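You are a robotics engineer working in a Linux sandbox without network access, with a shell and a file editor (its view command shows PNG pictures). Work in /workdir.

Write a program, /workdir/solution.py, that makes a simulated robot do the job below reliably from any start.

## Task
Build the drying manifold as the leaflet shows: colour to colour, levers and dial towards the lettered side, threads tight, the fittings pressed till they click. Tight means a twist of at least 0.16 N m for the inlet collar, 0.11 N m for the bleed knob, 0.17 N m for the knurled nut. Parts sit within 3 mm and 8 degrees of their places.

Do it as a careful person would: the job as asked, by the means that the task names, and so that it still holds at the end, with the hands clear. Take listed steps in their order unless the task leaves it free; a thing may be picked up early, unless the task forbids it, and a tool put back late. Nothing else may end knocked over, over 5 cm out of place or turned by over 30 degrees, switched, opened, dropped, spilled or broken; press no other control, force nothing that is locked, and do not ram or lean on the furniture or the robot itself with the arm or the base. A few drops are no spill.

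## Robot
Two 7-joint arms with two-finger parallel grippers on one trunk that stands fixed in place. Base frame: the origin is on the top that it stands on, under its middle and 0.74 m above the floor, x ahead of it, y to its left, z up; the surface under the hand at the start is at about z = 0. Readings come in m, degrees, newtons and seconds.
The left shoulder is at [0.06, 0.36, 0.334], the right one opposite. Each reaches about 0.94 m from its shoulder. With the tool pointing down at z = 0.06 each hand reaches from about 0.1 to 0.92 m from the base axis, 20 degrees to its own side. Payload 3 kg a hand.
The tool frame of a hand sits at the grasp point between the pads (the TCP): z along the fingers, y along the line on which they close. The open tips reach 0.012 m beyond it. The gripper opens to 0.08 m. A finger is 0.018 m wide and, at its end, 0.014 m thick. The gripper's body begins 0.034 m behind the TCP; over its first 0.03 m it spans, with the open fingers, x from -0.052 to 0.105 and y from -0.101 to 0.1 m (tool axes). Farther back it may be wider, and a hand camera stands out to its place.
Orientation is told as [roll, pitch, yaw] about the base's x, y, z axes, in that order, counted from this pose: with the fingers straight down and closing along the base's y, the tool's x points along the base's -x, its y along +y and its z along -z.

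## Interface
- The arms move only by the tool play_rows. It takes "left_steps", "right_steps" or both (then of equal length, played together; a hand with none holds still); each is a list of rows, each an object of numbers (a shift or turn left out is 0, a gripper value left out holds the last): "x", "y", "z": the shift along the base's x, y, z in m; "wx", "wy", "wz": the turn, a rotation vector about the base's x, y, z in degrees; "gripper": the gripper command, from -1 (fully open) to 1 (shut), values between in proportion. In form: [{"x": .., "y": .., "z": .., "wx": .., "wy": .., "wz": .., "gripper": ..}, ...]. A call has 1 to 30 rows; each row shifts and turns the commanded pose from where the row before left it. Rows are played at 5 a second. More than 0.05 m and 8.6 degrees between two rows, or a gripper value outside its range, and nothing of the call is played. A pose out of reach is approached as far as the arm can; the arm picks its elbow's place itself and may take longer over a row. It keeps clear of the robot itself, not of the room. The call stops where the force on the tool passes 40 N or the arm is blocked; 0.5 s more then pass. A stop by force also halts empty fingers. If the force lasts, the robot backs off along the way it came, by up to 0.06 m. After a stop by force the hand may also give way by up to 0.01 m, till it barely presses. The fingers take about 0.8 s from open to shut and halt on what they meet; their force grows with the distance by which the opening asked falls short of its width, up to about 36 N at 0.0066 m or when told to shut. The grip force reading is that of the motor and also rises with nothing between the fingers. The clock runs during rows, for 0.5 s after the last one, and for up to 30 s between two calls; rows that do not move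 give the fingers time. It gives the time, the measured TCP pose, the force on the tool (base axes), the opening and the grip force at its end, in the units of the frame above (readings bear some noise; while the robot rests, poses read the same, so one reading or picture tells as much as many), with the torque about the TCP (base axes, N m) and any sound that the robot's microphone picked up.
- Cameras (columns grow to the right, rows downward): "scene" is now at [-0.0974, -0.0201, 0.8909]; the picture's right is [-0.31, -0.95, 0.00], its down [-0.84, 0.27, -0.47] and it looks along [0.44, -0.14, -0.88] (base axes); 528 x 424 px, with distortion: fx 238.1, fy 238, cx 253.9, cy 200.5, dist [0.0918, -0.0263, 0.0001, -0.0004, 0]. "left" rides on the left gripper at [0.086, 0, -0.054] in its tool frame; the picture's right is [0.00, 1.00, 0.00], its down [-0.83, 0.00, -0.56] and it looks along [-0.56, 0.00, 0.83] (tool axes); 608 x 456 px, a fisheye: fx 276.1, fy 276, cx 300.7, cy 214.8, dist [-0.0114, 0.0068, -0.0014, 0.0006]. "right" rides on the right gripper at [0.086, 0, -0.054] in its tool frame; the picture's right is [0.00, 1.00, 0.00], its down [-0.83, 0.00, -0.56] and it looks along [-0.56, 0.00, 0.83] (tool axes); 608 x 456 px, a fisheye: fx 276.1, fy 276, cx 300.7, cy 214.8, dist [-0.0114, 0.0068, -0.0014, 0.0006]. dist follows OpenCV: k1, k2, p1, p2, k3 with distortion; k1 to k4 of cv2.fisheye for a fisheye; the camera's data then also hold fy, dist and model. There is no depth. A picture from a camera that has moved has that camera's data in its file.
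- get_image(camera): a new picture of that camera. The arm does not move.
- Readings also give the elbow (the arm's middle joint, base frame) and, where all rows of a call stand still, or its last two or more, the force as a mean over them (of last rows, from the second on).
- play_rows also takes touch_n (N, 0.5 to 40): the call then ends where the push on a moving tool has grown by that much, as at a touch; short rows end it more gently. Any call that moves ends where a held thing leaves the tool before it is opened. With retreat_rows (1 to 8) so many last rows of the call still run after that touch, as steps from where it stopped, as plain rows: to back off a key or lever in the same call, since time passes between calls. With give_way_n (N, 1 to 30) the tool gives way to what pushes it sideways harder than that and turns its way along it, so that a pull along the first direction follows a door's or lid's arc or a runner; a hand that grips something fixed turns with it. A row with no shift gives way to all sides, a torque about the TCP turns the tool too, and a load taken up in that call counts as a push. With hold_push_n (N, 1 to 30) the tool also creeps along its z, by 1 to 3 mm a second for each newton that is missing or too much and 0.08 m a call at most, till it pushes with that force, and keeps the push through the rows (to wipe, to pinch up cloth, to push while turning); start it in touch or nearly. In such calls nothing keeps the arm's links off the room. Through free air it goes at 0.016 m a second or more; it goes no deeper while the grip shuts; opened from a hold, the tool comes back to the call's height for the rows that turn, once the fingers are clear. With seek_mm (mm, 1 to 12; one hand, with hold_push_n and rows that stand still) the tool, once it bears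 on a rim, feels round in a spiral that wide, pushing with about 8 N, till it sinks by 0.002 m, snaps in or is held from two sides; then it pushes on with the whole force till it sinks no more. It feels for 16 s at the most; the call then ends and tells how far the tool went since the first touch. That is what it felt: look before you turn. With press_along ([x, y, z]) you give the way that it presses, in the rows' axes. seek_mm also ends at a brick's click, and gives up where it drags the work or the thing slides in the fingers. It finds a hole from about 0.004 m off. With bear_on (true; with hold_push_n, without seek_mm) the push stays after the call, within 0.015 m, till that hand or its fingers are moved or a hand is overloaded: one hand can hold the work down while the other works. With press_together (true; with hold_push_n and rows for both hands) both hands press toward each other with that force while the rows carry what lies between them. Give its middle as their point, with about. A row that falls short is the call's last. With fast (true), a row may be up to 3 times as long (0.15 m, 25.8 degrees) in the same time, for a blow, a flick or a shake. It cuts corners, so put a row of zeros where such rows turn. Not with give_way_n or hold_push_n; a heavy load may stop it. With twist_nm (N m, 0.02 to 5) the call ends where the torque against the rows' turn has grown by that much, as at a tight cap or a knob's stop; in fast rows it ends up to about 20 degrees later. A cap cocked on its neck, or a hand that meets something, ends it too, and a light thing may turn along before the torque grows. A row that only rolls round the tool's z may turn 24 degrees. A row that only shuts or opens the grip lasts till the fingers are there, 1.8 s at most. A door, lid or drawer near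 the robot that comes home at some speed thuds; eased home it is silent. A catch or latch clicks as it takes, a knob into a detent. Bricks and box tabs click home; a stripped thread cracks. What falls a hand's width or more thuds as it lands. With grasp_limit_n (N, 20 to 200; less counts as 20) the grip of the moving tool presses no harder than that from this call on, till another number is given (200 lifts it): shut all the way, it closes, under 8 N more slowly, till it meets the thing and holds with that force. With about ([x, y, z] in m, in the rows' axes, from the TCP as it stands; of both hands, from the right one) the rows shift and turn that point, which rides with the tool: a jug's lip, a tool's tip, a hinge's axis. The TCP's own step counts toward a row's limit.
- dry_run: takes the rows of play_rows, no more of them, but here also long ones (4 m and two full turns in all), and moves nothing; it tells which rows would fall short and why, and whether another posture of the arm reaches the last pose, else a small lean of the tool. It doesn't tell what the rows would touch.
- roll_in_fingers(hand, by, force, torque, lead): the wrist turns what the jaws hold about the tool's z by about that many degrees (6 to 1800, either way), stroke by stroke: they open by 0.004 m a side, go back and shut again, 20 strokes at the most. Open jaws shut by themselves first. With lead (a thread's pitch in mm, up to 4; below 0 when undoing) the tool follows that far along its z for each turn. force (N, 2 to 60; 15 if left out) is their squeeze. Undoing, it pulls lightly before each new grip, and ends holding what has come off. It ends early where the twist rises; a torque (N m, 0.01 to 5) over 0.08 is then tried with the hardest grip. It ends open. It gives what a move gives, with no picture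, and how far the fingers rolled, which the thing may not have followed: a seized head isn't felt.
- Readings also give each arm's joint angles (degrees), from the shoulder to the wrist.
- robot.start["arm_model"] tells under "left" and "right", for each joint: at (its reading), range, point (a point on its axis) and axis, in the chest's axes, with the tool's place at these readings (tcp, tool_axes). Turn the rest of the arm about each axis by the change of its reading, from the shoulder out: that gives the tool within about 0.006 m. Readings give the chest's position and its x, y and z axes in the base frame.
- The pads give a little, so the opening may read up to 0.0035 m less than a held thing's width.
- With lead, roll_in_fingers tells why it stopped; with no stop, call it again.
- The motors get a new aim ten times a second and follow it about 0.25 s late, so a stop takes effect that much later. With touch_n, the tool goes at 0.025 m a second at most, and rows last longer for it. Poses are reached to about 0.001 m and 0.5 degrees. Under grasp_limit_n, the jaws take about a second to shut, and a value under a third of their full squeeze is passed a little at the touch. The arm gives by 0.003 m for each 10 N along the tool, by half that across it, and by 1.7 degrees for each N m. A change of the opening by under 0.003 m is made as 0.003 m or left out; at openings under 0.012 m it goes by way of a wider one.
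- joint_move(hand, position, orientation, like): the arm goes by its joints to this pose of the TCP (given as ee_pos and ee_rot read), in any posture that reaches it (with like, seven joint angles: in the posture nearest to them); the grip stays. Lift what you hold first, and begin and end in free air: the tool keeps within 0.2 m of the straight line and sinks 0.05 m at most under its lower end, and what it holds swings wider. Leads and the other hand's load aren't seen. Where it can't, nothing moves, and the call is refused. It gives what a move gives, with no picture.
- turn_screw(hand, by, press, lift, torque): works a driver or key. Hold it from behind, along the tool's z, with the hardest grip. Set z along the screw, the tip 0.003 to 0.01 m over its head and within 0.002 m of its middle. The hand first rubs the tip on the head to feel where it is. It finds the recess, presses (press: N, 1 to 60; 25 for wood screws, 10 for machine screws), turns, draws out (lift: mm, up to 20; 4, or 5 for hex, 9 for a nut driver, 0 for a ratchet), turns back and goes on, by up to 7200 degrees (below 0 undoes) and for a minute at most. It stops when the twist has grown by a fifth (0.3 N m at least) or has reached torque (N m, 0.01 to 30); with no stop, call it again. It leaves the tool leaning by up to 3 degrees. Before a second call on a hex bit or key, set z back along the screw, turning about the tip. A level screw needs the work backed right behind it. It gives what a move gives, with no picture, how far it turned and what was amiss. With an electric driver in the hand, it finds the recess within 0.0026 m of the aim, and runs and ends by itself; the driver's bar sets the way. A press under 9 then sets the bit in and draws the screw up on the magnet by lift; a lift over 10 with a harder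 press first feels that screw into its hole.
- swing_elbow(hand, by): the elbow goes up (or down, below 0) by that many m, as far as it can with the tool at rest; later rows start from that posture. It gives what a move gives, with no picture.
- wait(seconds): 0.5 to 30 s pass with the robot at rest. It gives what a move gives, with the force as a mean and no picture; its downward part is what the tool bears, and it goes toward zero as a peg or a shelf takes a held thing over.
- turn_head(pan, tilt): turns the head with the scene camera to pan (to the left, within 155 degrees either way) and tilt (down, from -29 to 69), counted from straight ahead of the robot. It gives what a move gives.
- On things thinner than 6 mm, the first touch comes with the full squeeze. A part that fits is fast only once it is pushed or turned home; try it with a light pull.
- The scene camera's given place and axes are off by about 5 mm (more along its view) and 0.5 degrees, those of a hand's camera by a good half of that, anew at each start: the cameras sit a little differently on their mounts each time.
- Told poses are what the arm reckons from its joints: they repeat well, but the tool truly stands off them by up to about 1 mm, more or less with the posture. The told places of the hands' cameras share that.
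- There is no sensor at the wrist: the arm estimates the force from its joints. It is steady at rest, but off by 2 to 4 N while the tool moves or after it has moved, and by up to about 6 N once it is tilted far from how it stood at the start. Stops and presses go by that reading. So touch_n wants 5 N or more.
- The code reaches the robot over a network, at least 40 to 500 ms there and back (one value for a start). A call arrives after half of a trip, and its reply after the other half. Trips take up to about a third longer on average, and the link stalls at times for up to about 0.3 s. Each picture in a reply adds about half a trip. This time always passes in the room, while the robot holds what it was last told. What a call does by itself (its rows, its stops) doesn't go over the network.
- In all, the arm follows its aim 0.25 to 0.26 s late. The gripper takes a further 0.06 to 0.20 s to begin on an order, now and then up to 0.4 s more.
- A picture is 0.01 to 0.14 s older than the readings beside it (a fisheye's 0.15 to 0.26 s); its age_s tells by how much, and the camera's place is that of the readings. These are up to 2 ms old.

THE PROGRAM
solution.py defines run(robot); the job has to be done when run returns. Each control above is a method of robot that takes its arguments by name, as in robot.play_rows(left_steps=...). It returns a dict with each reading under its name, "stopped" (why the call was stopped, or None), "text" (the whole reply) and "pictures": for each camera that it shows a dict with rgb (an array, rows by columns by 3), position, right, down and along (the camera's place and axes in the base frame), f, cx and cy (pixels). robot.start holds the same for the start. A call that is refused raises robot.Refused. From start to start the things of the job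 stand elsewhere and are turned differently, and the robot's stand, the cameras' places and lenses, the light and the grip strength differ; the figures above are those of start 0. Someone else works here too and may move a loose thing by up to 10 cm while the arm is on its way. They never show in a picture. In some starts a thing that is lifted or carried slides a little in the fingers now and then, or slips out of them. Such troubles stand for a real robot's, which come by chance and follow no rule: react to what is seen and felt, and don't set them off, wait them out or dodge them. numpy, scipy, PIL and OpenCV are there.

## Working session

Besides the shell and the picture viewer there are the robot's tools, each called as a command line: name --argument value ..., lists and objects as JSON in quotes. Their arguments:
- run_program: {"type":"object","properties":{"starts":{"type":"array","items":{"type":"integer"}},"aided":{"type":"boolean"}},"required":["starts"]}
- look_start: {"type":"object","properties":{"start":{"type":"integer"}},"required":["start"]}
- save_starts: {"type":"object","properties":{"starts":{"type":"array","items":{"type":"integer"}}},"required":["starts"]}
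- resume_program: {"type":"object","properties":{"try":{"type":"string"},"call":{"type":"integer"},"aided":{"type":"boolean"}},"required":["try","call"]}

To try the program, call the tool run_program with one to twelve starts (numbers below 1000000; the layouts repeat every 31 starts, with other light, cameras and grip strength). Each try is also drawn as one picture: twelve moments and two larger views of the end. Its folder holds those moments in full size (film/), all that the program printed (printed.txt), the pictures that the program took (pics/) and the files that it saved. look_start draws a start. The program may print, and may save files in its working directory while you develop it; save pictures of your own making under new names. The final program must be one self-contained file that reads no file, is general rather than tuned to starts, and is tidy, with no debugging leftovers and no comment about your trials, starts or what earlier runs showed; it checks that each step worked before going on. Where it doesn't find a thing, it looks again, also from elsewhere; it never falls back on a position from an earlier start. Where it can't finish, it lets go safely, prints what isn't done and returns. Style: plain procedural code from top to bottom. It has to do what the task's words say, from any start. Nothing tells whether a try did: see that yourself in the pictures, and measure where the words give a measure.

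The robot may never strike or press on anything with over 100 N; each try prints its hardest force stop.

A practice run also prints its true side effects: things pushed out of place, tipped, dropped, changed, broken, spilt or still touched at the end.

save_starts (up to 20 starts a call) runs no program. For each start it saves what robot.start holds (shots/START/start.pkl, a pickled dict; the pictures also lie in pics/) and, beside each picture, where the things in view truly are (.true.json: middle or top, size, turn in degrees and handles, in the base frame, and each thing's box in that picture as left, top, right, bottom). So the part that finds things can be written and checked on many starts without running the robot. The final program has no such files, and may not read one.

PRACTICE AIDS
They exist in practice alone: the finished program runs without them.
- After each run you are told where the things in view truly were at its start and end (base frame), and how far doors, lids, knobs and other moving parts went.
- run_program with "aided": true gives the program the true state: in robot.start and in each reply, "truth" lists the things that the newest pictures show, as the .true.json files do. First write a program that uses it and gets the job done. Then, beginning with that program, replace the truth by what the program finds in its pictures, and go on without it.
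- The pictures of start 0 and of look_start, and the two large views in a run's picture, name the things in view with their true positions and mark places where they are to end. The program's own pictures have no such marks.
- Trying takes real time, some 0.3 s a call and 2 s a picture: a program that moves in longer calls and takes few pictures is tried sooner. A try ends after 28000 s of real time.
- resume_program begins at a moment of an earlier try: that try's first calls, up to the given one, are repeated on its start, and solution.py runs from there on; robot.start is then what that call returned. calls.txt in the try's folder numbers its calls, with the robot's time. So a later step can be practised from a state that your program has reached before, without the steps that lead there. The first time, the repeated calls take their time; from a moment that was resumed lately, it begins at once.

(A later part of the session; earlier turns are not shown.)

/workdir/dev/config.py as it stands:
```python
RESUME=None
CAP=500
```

```bash
cd /workdir && printf 'RESUME=None\nCAP=4200\n' > dev/config.py && dev/build.sh main.py && cat dev/hooks.py && cat dev/parts/00_head.py dev/parts/10_basics.py dev/parts/50_motion.py
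```

```text
1974 solution.py
def resumed(ck):
    for part in world['parts'][ck['i']:]:
        persist(part['kind'], mount, part)
"""Builds the drying manifold of the leaflet, step by step."""
import heapq
import itertools

import cv2
import numpy as np
from scipy.spatial import ConvexHull
from scipy.spatial.transform import Rotation

MM = 0.001
AHEAD, SIDEWAYS, UP = np.eye(3)
HANDS = ('left', 'right')
OTHER = {'left': 'right', 'right': 'left'}
FINGERS_DOWN = np.diag([-1.0, 1.0, -1.0, 1.0])
MAST = np.array([-0.03, 0])
ELBOW_PULL = np.array([0, 0, 0.2, 0, 0.05, 0, 0])
ELBOW_RESERVE = np.array([0, 0, 0, 3.5, 0, 0, 0])

state = {}
arms = {}
cameras = {name: dict(mount=np.zeros(6), gains=np.ones(3, np.float32)) for name in HANDS + ('scene',)}
world = {}


# ---------------------------------------------------------------- poses

def length(v):
    return np.sqrt(np.einsum('...i,...i', v, v))


def unit(v):
    return np.asarray(v, float) / (length(v)[..., None] + 1e-12)


def cross(a, b):
    a, b = np.asarray(a), np.asarray(b)
    return a[..., [1, 2, 0]] * b[..., [2, 0, 1]] - a[..., [2, 0, 1]] * b[..., [1, 2, 0]]


def shift(v):
    pose = np.eye(4)
    pose[:3, 3] = v
    return pose


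def turn(axis, degrees):
    pose = np.eye(4)
    pose[:3, :3] = cv2.Rodrigues(unit(axis) * np.radians(degrees))[0]
    return pose


def frame(origin, z, x):
    """The pose at origin with this z axis and its x axis as near to x as can be."""
    z = unit(z)
    x = unit(np.asarray(x, float) - z * np.dot(x, z))
    pose = shift(origin)
    pose[:3, :3] = np.stack([x, cross(z, x), z], axis=1)
    return pose


def inverse(pose):
    back = np.eye(4)
    back[:3, :3] = pose[:3, :3].T
    back[:3, 3] = -pose[:3, :3].T @ pose[:3, 3]
    return back


def apply(pose, points):
    return np.asarray(points, float) @ pose[:3, :3].T + pose[:3, 3]


def raised(pose, by):
    return shift(UP * by) @ pose


def spun(pose, rotation):
    """The pose turned about its own origin by a rotation given in base axes."""
    return shift(pose[:3, 3]) @ rotation @ shift(-pose[:3, 3]) @ pose


def gap(a, b):
    """The shift (m) and the rotation vector (degrees) that lead from a to b."""
    rotation = Rotation.from_matrix(b[:3, :3] @ a[:3, :3].T)
    return b[:3, 3] - a[:3, 3], rotation.as_rotvec(degrees=True)


def apart(a, b):
    step, twist = gap(a, b)
    return length(step), length(twist)


def angle_between(a, b):
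    return np.degrees(np.arccos(np.clip(np.dot(unit(a), unit(b)), -1, 1)))


def heading(v):
    return np.degrees(np.arctan2(v[1], v[0]))


def tool_down(position, yaw=0, pitch=0):
    return shift(position) @ turn(UP, yaw) @ turn(SIDEWAYS, pitch) @ FINGERS_DOWN


# ---------------------------------------------------------------- arm model

def tool(hand):
    reading = state['reading']
    pose = shift(reading[hand + '_ee_pos'])
    pose[:3, :3] = Rotation.from_euler('xyz', reading[hand + '_ee_rot'], degrees=True).as_matrix()
    return pose @ FINGERS_DOWN


def joints(hand):
    return np.array(state['reading'][hand + '_joint angles'], float)


def read_arms(start):
    """Keeps each arm's joint axes and limits, in the base frame."""
    chest = shift(start['chest position'])
    chest[:3, :3] = np.transpose(start['chest axes'])
    for hand in HANDS:
        model = start['arm_model'][hand]
        home = shift(model['tcp'])
        home[:3, :3] = np.transpose(model['tool_axes'])
        arms[hand] = dict(points=apply(chest, model['point']), axes=unit(model['axis']) @ chest[:3, :3].T,
                          at=np.array(model['at']), limits=np.array(model['range']).T, home=chest @ home)


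def arm_at(hand, angles):
    """The tool pose, the joints' points and their axes at these joint angles."""
    arm = arms[hand]
    pose, points, axes = np.eye(4), np.empty((7, 3)), np.empty((7, 3))
    for k, by in enumerate(np.radians(angles - arm['at'])):
        point, axis = arm['points'][k], arm['axes'][k]
        points[k], axes[k] = pose[:3, :3] @ point + pose[:3, 3], pose[:3, :3] @ axis
        step = np.eye(4)
        step[:3, :3] = cv2.Rodrigues(axis * by)[0]
        step[:3, 3] = point - step[:3, :3] @ point
        pose = pose @ step
    return pose @ arm['home'], points, axes


def solve_arm(hand, goal, angles, tight=False):
    """Joint angles near the given ones that reach goal, or None; tight counts on the robot swinging its folded elbow aside."""
    low, high = arms[hand]['limits']
    for count in range(12):
        pose, points, axes = arm_at(hand, angles)
        error = np.r_[goal[:3, 3] - pose[:3, 3], 0.3 * cv2.Rodrigues(goal[:3, :3] @ pose[:3, :3].T)[0][:, 0]]
        if count > 1 and length(error) < 0.0015:
            return angles
        jacobian = np.vstack([cross(axes, pose[:3, 3] - points).T, 0.3 * axes.T])
        pseudo = jacobian.T @ np.linalg.inv(jacobian @ jacobian.T + 2e-4 * np.eye(6))
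        ease = np.maximum(low + 20 - angles, 0) - np.maximum(angles - high + 20, 0) - angles * ELBOW_PULL
        step = np.degrees(pseudo @ error) + (np.eye(7) - pseudo @ jacobian) @ ease * 0.6 ** count
        angles = np.clip(angles + step * min(1, 25 / (abs(step).max() + 1e-9)), low + 1.5, high - 1.5 + ELBOW_RESERVE * tight)
    return None


def clear_of_robot(hand, angles):
    """Whether the arm keeps its distance from the head's mast and from the other arm's shoulder."""
    pose, points, _ = arm_at(hand, angles)
    points = np.vstack([points[[3, 5]], apply(pose, [(0, 0, -0.13), (0, 0.08, -0.07), (0, -0.08, -0.07), (0.09, 0, -0.07)])])
    return all((length(points[:, :2] - column) > room).all() for column, room in (
        (MAST, (0.19, 0.11, 0.11, 0.09, 0.09, 0.08)), (arms[OTHER[hand]]['points'][0][:2], (0.3, 0.215, 0.2, 0.13, 0.13, 0.13))))


def follow(hand, path, angles, tight):
    """Whether the arm can keep to a path from these joint angles."""
    for index, pose in enumerate(path):
        angles = solve_arm(hand, pose, angles, tight)
        if angles is None or (index > 0 and not clear_of_robot(hand, angles)):
            return False
    return True


# ---------------------------------------------------------------- moving

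CRUISE = 0.135
PARKING = {'left': ([0.33, 0.68, 0.33], 30), 'right': ([0.33, -0.68, 0.33], -30)}
PARKED = np.array([-20.0, -25, -28, 142, -13, 61, -9])


class Setback(Exception):
    """A step didn't work."""


def require(condition, trouble):
    if not condition:
        raise Setback(trouble)


def command(name, **arguments):
    state['reading'] = getattr(state['robot'], name)(**arguments)
    heard = str(state['reading'].get('heard'))
    if 'snap' in heard or 'pop' in heard:
        state['clicked'] = heard.rfind('snap') > heard.rfind('pop')
    return state['reading']


def width(hand):
    return state['reading'][hand + '_width']


def row_of(step, twist):
    return {key: float(value) for key, value in zip(('x', 'y', 'z', 'wx', 'wy', 'wz'), np.r_[step, twist])}


def rows_along(start, path, stride=0.048):
    rows = []
    for pose in path:
        step, twist = gap(start, pose)
        count = int(max(length(step) / stride, length(twist) / 8.4)) + 1
        rows += [row_of(step / count, twist / count) for _ in range(count)]
        start = pose
    return rows


def gripper(opening):
    return {'gripper': 1 - opening / 0.04}


def still(count):
    return [{'x': 0.0} for _ in range(count)]


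def play(hand, rows, **options):
    for first in range(0, len(rows), 30):
        reply = command('play_rows', **{hand + '_steps': rows[first:first + 30]}, **options)
        if reply['stopped']:
            break
    return reply


def move(hand, path, opening=None, **options):
    """Goes through the poses of path and tells whether the tool arrived."""
    rows = rows_along(tool(hand), path) + still(2)
    if opening is not None:
        rows[0].update(gripper(opening))
    play(hand, rows, **options)
    distance, angle = apart(tool(hand), path[-1])
    return distance < 4 * MM and angle < 3


def feel(hand, goal, force=6):
    """Goes to goal unless something is in the way; a first stop may be noise, so it tries once more."""
    return move(hand, [goal], touch_n=force) or move(hand, [goal], touch_n=force)


def creep(hand, goal, force):
    """Goes slowly towards goal till it touches something."""
    play(hand, rows_along(tool(hand), [goal], 2 * MM), touch_n=force)


def jaws(hand, opening):
    play(hand, [gripper(opening)] + still(1))


def backed(pose, by):
    return pose @ shift(-UP * by)


def held_by(hand):
    return next((part for part in world['parts'] if part['hand'] == hand), None)


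def lift_needed(shape, pose):
    """How far a shape that rides on the tool has to be raised from this pose to pass over everything."""
    lift = max(0, CRUISE - apply(pose, corners_of(shape))[:, 2].min())
    while 'board' in world and clearance(placed(shape, raised(pose, lift)), placed(LEAFLET, world['board'])) < 0.015:
        lift += 0.02
    return lift


def crossing(hand, start, goal, long_way):
    """Poses that lead from start to goal round the arm's own foot, rolling the short or the long way."""
    swing = angle_between(start[:3, 2], goal[:3, 2])
    axis = cross(start[:3, 2], goal[:3, 2]) + 1e-9 * AHEAD
    rest = inverse(turn(axis, swing) @ start) @ goal
    roll = heading(rest[:3, 0])
    roll -= 360 * np.sign(roll) * long_way
    foot = arms[hand]['points'][0][:2]
    count = int(max(apart(start, goal)[0] / 0.095, np.hypot(swing, roll) / 24.5)) + 1
    path = []
    for part in np.linspace(0, 1, count + 1):
        pose = turn(axis, swing * part) @ start @ turn(UP, roll * part)
        pose[:3, 3] = start[:3, 3] + part * (goal[:3, 3] - start[:3, 3])
        pose[:2, 3] = foot + unit(pose[:2, 3] - foot) * max(0.31 * (0 < part < 1), length(pose[:2, 3] - foot))
        path.append(pose)
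    return path


def allowed(hand, path):
    """Whether the robot itself finds a path in reach."""
    rows = [row_of(*gap(a, b)) for a, b in zip([tool(hand)] + path, path)]
    return 'every row is in reach' in state['robot'].dry_run(**{hand + '_steps': rows[:30]})


def parked(hand):
    return abs(joints(hand) - PARKED).max() < 40 and length(tool(hand)[:3, 3] - PARKING[hand][0]) < 0.01


def route(hand, goal, onward=(), now=False, tight=False):
    """A path up, over everything and down to goal from which the arm can go on through more poses; or None.

    Close to the arm's own foot the tool comes and goes along its own axis. For a path that isn't to be
    taken now, the robot is asked only while the other hand is parked, as that hand would make way."""
    part = held_by(hand)
    shape = hand_shape(0.08) + (placed(SHAPES[part['kind']], part['hold']) if part else [])
    start, end = (backed(pose, 0.1 * (length(pose[:2, 3] - arms[hand]['points'][0][:2]) < 0.22)) for pose in (tool(hand), goal))
    for long_way in (False, True):
        path = crossing(hand, start, end, long_way)
        lifts = np.array([lift_needed(shape, pose) for pose in path])
        levels = lifts + [pose[2, 3] for pose in path]
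        levels = np.minimum(np.maximum.accumulate(levels), np.maximum.accumulate(levels[::-1])[::-1])
        path = [raised(pose, level - pose[2, 3]) for pose, level in zip(path, levels)] + [goal]
        whole = path + list(onward)
        if follow(hand, whole, joints(hand), tight or now) and (not (now or parked(OTHER[hand])) or allowed(hand, whole)):
            return path
    return None


def travel(hand, goal, opening=None, onward=()):
    """Takes the tool over everything to goal, feeling its way down at the end."""
    path = route(hand, goal, onward, now=True)
    if not path:
        park(hand)
        path = route(hand, goal, onward, now=True)
    require(path, 'out of reach')
    if goal[2, 3] > CRUISE + 0.04:
        require(move(hand, path, opening), 'stopped on the way')
    else:
        require(move(hand, path[:-1], opening) and feel(hand, goal), 'stopped on the way')


def hoist(hand):
    """Raises the tool well over everything; where a joint's end or the robot's body hinders that, it sidesteps or turns."""
    for _ in range(15):
        pose = tool(hand)
        aside = unit(np.r_[0.4, arms[hand]['points'][0][1], 0] - pose[:3, 3] * (1, 1, 0))
        righted = spun(pose, turn(cross(pose[:3, 2], -UP), min(angle_between(pose[:3, 2], -UP), 15)))
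        goals = [raised(pose, 0.33 - pose[2, 3])] + [
            shift(aside * by + UP * up) @ each @ turn(UP, roll)
            for by, up in ((0, 0.04), (0.04, 0.04), (0.04, 0.01)) for each in (pose, righted) for roll in (0, 20, -20)]
        goal = next((goal for goal in goals if pose[2, 3] < 0.3 and allowed(hand, [goal])), None)
        if goal is None:
            return
        move(hand, [goal])


def park(hand):
    """Takes a hand out to its own side, and untwists the arm if need be."""
    spot, yaw = PARKING[hand]
    path = not parked(hand) and route(hand, tool_down(spot, yaw), now=True)
    if path:
        move(hand, path)
    for by in (0.3, -0.1, 0.3):
        if not parked(hand):
            hoist(hand)
            try:
                command('joint_move', hand=hand, position=spot, orientation=[0, 0, yaw], like=PARKED.tolist())
            except state['robot'].Refused:
                command('swing_elbow', hand=hand, by=by)
    require(length(tool(hand)[:3, 3] - spot) < 0.05, 'the arm finds no way to its side')
```

run_program --starts '[161,167,180,182,184,183]' --aided true

```text
start 161: the program ran to its end; ended at 3389 s after 1852 calls; force stops 0; side effects: none; picture: runs/036_start161/film.png
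truly, at the start (base frame, m): manifold block middle [0.405, -0.28, 0.04], turned -90.0 degrees; pleated filter middle [0.587, 0.009, 0.021], turned 100.0 degrees; hanging eye middle [0.266, -0.346, 0.037], turned 173.0 degrees; inlet collar middle [0.473, 0.005, 0.034], turned -90.0 degrees; knurled nut middle [0.241, -0.503, 0.019], turned -15.0 degrees; knurled nut middle [0.144, -0.435, 0.01], turned 110.0 degrees; bleed knob middle [0.338, -0.574, 0.026], turned -90.0 degrees; pressure gauge middle [0.498, -0.489, 0.018], turned 95.0 degrees; blanking stopper middle [0.235, 0.003, 0.019], turned 114.0 degrees; blanking stopper middle [0.545, -0.044, 0.01], turned 50.0 degrees; red valve middle [0.261, -0.052, 0.017], turned 43.0 degrees; blue valve middle [0.465, -0.092, 0.017], turned -72.0 degrees; yellow valve middle [0.271, -0.253, 0.017], turned -71.0 degrees; green valve middle [0.389, -0.094, 0.036], turned -90.0 degrees; red hose tail middle [0.393, -0.574, 0.035], turned -90.0 degrees; blue hose tail middle [0.338, -0.47, 0.035], turned -90.0 degrees
truly, at the end (base frame, m): manifold block middle [0.406, -0.277, 0.04], turned -90.0 degrees; pleated filter middle [0.433, -0.165, 0.054], turned 96.0 degrees; hanging eye middle [0.434, -0.269, 0.077], turned -90.0 degrees; inlet collar middle [0.434, -0.165, 0.074], turned -69.0 degrees; knurled nut middle [0.434, -0.311, 0.064], turned -41.0 degrees; knurled nut middle [0.434, -0.227, 0.064], turned 175.0 degrees; bleed knob middle [0.434, -0.403, 0.05], turned -79.0 degrees; pressure gauge middle [0.259, 0.085, 0.033], turned -180.0 degrees; blanking stopper middle [0.234, 0.006, 0.019], turned 148.0 degrees; blanking stopper middle [0.567, -0.032, 0.01], turned 5.0 degrees; red valve middle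 [0.263, -0.051, 0.017], turned 45.0 degrees; blue valve middle [0.465, -0.091, 0.017], turned -70.0 degrees; yellow valve middle [0.271, -0.252, 0.017], turned -69.0 degrees; green valve middle [0.39, -0.092, 0.036], turned -90.0 degrees; red hose tail middle [0.395, -0.572, 0.035], turned -90.0 degrees; blue hose tail middle [0.339, -0.468, 0.035], turned -90.0 degrees
gauge: its seat is out of reach
gauge: not found
gauge: not found
gauge: not found
gauge: not found
gauge: not found
gauge: not found
Not done: gauge, stopper, stopper, red valve, blue valve, yellow valve, green valve, red tail, blue tail, yellow tail, green tail

start 167: the program ran to its end; ended at 3186 s after 1565 calls; force stops 0; side effects: none; picture: runs/036_start167/film.png
truly, at the start (base frame, m): manifold block middle [0.405, -0.18, 0.04], turned -90.0 degrees; pleated filter middle [0.478, 0.025, 0.03], turned -90.0 degrees; hanging eye middle [0.274, -0.137, 0.037], turned 131.0 degrees; inlet collar middle [0.604, 0.102, 0.025], turned -176.0 degrees; knurled nut middle [0.248, -0.023, 0.019], turned 18.0 degrees; knurled nut middle [0.243, -0.327, 0.019], turned 82.0 degrees; bleed knob middle [0.338, -0.474, 0.026], turned -90.0 degrees; pressure gauge middle [0.47, -0.467, 0.018], turned 128.0 degrees; blanking stopper middle [0.221, 0.05, 0.019], turned -117.0 degrees; blanking stopper middle [0.393, 0.058, 0.026], turned -90.0 degrees; red valve middle [0.296, 0.026, 0.017], turned -26.0 degrees; blue valve middle [0.389, 0.11, 0.036], turned -90.0 degrees; yellow valve middle [0.221, 0.092, 0.017], turned -122.0 degrees; green valve middle [0.389, 0.006, 0.036], turned -90.0 degrees; red hose tail middle [0.425, -0.482, 0.017], turned 164.0 degrees;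 blue hose tail middle [0.502, -0.255, 0.017], turned 137.0 degrees
truly, at the end (base frame, m): manifold block middle [0.405, -0.18, 0.04], turned -90.0 degrees; hanging eye middle [0.433, -0.171, 0.077], turned 90.0 degrees; inlet collar middle [0.433, -0.068, 0.074], turned -125.0 degrees; knurled nut middle [0.433, -0.13, 0.064], turned -113.0 degrees; knurled nut middle [0.433, -0.214, 0.064], turned 85.0 degrees; bleed knob middle [0.432, -0.306, 0.05], turned 142.0 degrees; pressure gauge middle [0.433, -0.258, 0.069], turned -90.0 degrees; blanking stopper middle [0.367, -0.155, 0.05], turned -79.0 degrees; blanking stopper middle [0.367, -0.251, 0.05], turned -49.0 degrees; red valve middle [0.363, -0.059, 0.06], turned -89.0 degrees; blue valve middle [0.363, -0.108, 0.06], turned -88.0 degrees; yellow valve middle [0.363, -0.203, 0.06], turned -90.0 degrees; green valve middle [0.362, -0.299, 0.06], turned -90.0 degrees; red hose tail middle [0.367, -0.059, 0.094], turned 146.0 degrees; blue hose tail middle [0.368, -0.108, 0.094], turned 77.0 degrees; yellow hose tail middle [0.367, -0.202, 0.094], turned -78.0 degrees
green valve: it does not face the lettered side
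The manifold is built.

start 180: the program ran to its end; ended at 3634 s after 1846 calls; force stops 1, the hardest at 40 N; side effects: none; picture: runs/036_start180/film.png
truly, at the start (base frame, m): manifold block middle [0.405, -0.18, 0.04], turned -90.0 degrees; pleated filter middle [0.486, 0.067, 0.03], turned 139.0 degrees; hanging eye middle [0.235, -0.506, 0.036], turned 62.0 degrees; inlet collar middle [0.591, 0.109, 0.025], turned 83.0 degrees; knurled nut middle [0.141, -0.063, 0.01], turned 172.0 degrees; knurled nut middle [0.117, -0.175, 0.01], turned -126.0 degrees; bleed knob middle [0.435, -0.476, 0.022], turned 62.0 degrees; pressure gauge middle [0.393, -0.422, 0.045], turned -90.0 degrees; blanking stopper middle [0.298, 0.075, 0.019], turned 178.0 degrees; blanking stopper middle [0.495, -0.038, 0.019], turned 39.0 degrees; red valve middle [0.284, -0.007, 0.017], turned 167.0 degrees; blue valve middle [0.442, 0.125, 0.017], turned 16.0 degrees; yellow valve middle [0.243, 0.076, 0.017], turned -59.0 degrees; green valve middle [0.433, 0.012, 0.017], turned 8.0 degrees; red hose tail middle [0.393, -0.474, 0.035], turned -90.0 degrees; blue hose tail middle [0.449, -0.389, 0.017], turned -86.0 degrees
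truly, at the end (base frame, m): manifold block middle [0.404, -0.18, 0.04], turned -91.0 degrees; hanging eye middle [0.432, -0.172, 0.077], turned 90.0 degrees; inlet collar middle [0.433, -0.068, 0.074], turned 136.0 degrees; knurled nut middle [0.431, -0.214, 0.064], turned -106.0 degrees; knurled nut middle [0.432, -0.13, 0.064], turned 128.0 degrees; bleed knob middle [0.43, -0.306, 0.05], turned 112.0 degrees; pressure gauge middle [0.431, -0.258, 0.069], turned -92.0 degrees; blanking stopper middle [0.365, -0.251, 0.05], turned -99.0 degrees; blanking stopper middle [0.366, -0.155, 0.05], turned -93.0 degrees; blue valve middle [0.363, -0.107, 0.06], turned -91.0 degrees; yellow valve middle [0.361, -0.203, 0.06], turned -92.0 degrees; green valve middle [0.36, -0.299, 0.06], turned -93.0 degrees; yellow hose tail middle [0.365, -0.203, 0.094], turned -79.0 degrees; green hose tail middle [0.364, -0.299, 0.094], turned -91.0 degrees; red long-sleeved top middle [0.45, -0.598, 0.028], its own corners (two of the hem, then the upper outer ends) [[0.437, -0.514, 0.004], [0.481, -0.523, 0.001], [0.523, -0.602, 0.015], [0.452, -0.658, 0.015]], the middle of its top edge [0.531, -0.619, 0.013], 15% lying open
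eye: no hand can get at it
eye: out of reach
nut: the hands cannot meet
The manifold is built.

start 182: the program ran to its end; ended at 1383 s after 739 calls; force stops 0; side effects: none; picture: runs/036_start182/film.png
truly, at the start (base frame, m): manifold block middle [0.405, -0.18, 0.04], turned -90.0 degrees; pleated filter middle [0.478, 0.025, 0.03], turned -90.0 degrees; hanging eye middle [0.2, -0.452, 0.037], turned -133.0 degrees; inlet collar middle [0.473, 0.105, 0.034], turned -90.0 degrees; knurled nut middle [0.142, -0.267, 0.01], turned 35.0 degrees; knurled nut middle [0.233, -0.273, 0.019], turned -173.0 degrees; bleed knob middle [0.439, -0.477, 0.022], turned -92.0 degrees; pressure gauge middle [0.483, -0.409, 0.018], turned -18.0 degrees; blanking stopper middle [0.292, 0.108, 0.019], turned -144.0 degrees; blanking stopper middle [0.425, 0.053, 0.019], turned 170.0 degrees; red valve middle [0.229, 0.086, 0.017], turned 85.0 degrees; blue valve middle [0.389, 0.11, 0.036], turned -90.0 degrees; yellow valve middle [0.265, -0.04, 0.017], turned -170.0 degrees; green valve middle [0.54, 0.088, 0.014], turned 71.0 degrees; red hose tail middle [0.446, -0.367, 0.017], turned 166.0 degrees; blue hose tail middle [0.338, -0.37, 0.035], turned -90.0 degrees
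truly, at the end (base frame, m): manifold block middle [0.405, -0.18, 0.04], turned -90.0 degrees; hanging eye middle [0.434, -0.171, 0.077], turned -90.0 degrees; inlet collar middle [0.433, -0.068, 0.074], turned -82.0 degrees; knurled nut middle [0.142, -0.267, 0.01], turned 35.0 degrees; knurled nut middle [0.433, -0.13, 0.064], turned 51.0 degrees; bleed knob middle [0.439, -0.477, 0.022], turned -92.0 degrees; pressure gauge middle [0.483, -0.409, 0.018], turned -18.0 degrees; blanking stopper middle [0.292, 0.108, 0.019], turned -144.0 degrees; blanking stopper middle [0.235, 0.025, 0.019], turned 170.0 degrees; red valve middle [0.23, 0.087, 0.017], turned 86.0 degrees; blue valve middle [0.39, 0.11, 0.036], turned -90.0 degrees; yellow valve middle [0.265, -0.039, 0.017], turned -169.0 degrees; green valve middle [0.542, 0.088, 0.011], turned 80.0 degrees; red hose tail middle [0.236, -0.099, 0.018], turned -91.0 degrees; blue hose tail middle [0.339, -0.37, 0.035], turned -90.0 degrees; yellow hose tail middle [0.222, -0.059, 0.018], turned -141.0 degrees
nut: out of reach
nut: out of reach
nut: out of reach
nut: out of reach
nut: out of reach
nut: out of reach
nut: no hand can get at it
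Not done: nut, knob, gauge, stopper, stopper, red valve, blue valve, yellow valve, green valve, red tail, blue tail, yellow tail, green tail

start 184: the program ran to its end; ended at 3459 s after 1550 calls; force stops 0; side effects: none; picture: runs/036_start184/film.png
truly, at the start (base frame, m): manifold block middle [0.39, -0.176, 0.04], turned -93.0 degrees; pleated filter middle [0.446, 0.018, 0.03], turned -91.0 degrees; hanging eye middle [0.258, -0.18, 0.037], turned -90.0 degrees; inlet collar middle [0.473, 0.105, 0.034], turned -90.0 degrees; knurled nut middle [0.253, -0.033, 0.019], turned 131.0 degrees; knurled nut middle [0.193, -0.2, 0.019], turned -163.0 degrees; bleed knob middle [0.338, -0.474, 0.026], turned -90.0 degrees; pressure gauge middle [0.448, -0.475, 0.018], turned 56.0 degrees; blanking stopper middle [0.297, 0.067, 0.019], turned -88.0 degrees; blanking stopper middle [0.495, -0.084, 0.019], turned 152.0 degrees; red valve middle [0.273, -0.076, 0.017], turned 60.0 degrees; blue valve middle [0.551, 0.064, 0.008], turned -24.0 degrees; yellow valve middle [0.247, 0.085, 0.017], turned -19.0 degrees; green valve middle [0.389, 0.006, 0.036], turned -90.0 degrees; red hose tail middle [0.439, -0.375, 0.017], turned -180.0 degrees; blue hose tail middle [0.464, -0.43, 0.017], turned 62.0 degrees
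truly, at the end (base frame, m): manifold block middle [0.39, -0.176, 0.04], turned -93.0 degrees; hanging eye middle [0.417, -0.17, 0.077], turned -93.0 degrees; inlet collar middle [0.423, -0.065, 0.074], turned -94.0 degrees; knurled nut middle [0.42, -0.127, 0.064], turned 79.0 degrees; knurled nut middle [0.416, -0.211, 0.064], turned 143.0 degrees; bleed knob middle [0.301, -0.019, 0.02], turned -86.0 degrees; pressure gauge middle [0.448, -0.476, 0.018], turned 56.0 degrees; blanking stopper middle [0.296, 0.067, 0.019], turned -89.0 degrees; blanking stopper middle [0.259, 0.02, 0.019], turned 154.0 degrees; red valve middle [0.274, -0.076, 0.017], turned 62.0 degrees; blue valve middle [0.22, 0.028, 0.017], turned -23.0 degrees; yellow valve middle [0.247, 0.084, 0.017], turned -17.0 degrees; green valve middle [0.388, 0.005, 0.036], turned -90.0 degrees; red hose tail middle [0.459, -0.376, 0.018], turned 0.0 degrees; blue hose tail middle [0.464, -0.431, 0.018], turned 62.0 degrees; yellow hose tail middle [0.392, -0.371, 0.035], turned -90.0 degrees
knob: it is no longer there
knob: not found
knob: not found
knob: not found
knob: not found
knob: not found
knob: not found
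Not done: knob, gauge, stopper, stopper, red valve, blue valve, yellow valve, green valve, red tail, blue tail, yellow tail, green tail

start 183: the program ran to its end; ended at 3537 s after 2101 calls; force stops 0; side effects: none; picture: runs/036_start183/film.png
truly, at the start (base frame, m): manifold block middle [0.405, -0.28, 0.04], turned -90.0 degrees; pleated filter middle [0.576, 0.004, 0.018], turned -94.0 degrees; hanging eye middle [0.265, -0.229, 0.037], turned 152.0 degrees; inlet collar middle [0.473, 0.005, 0.034], turned -90.0 degrees; knurled nut middle [0.216, -0.49, 0.019], turned -122.0 degrees; knurled nut middle [0.19, -0.359, 0.019], turned 57.0 degrees; bleed knob middle [0.338, -0.574, 0.026], turned -90.0 degrees; pressure gauge middle [0.487, -0.479, 0.018], turned -33.0 degrees; blanking stopper middle [0.275, -0.084, 0.019], turned -149.0 degrees; blanking stopper middle [0.393, -0.042, 0.026], turned -90.0 degrees; red valve middle [0.273, 0.029, 0.017], turned 173.0 degrees; blue valve middle [0.389, 0.01, 0.036], turned -90.0 degrees; yellow valve middle [0.292, -0.16, 0.017], turned 151.0 degrees; green valve middle [0.454, -0.103, 0.017], turned -51.0 degrees; red hose tail middle [0.435, -0.556, 0.017], turned 127.0 degrees; blue hose tail middle [0.338, -0.47, 0.035], turned -90.0 degrees
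truly, at the end (base frame, m): manifold block middle [0.404, -0.279, 0.04], turned -90.0 degrees; hanging eye middle [0.433, -0.27, 0.077], turned 90.0 degrees; inlet collar middle [0.431, -0.166, 0.074], turned -97.0 degrees; knurled nut middle [0.432, -0.228, 0.064], turned 98.0 degrees; knurled nut middle [0.432, -0.312, 0.064], turned 44.0 degrees; bleed knob middle [0.433, -0.404, 0.05], turned -79.0 degrees; pressure gauge middle [0.433, -0.356, 0.069], turned -90.0 degrees; blanking stopper middle [0.366, -0.255, 0.05], turned 102.0 degrees; blanking stopper middle [0.367, -0.351, 0.05], turned -133.0 degrees; red valve middle [0.361, -0.159, 0.06], turned -89.0 degrees; blue valve middle [0.362, -0.207, 0.06], turned -90.0 degrees; yellow valve middle [0.362, -0.303, 0.06], turned -90.0 degrees; green valve middle [0.363, -0.399, 0.06], turned -91.0 degrees; blue hose tail middle [0.365, -0.206, 0.094], turned -89.0 degrees; yellow hose tail middle [0.366, -0.302, 0.094], turned -92.0 degrees; green hose tail middle [0.367, -0.399, 0.094], turned -96.0 degrees
nut: it is no longer there
blue valve: it left the fingers
blue valve: not found
blue valve: not found
The manifold is built.
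```

```bash
cd /workdir && python dev/lg.py 036_start161 | awk '/== mount 7/{f=1} f' | cut -c1-260 | head -70
```

```text
(no output)
```

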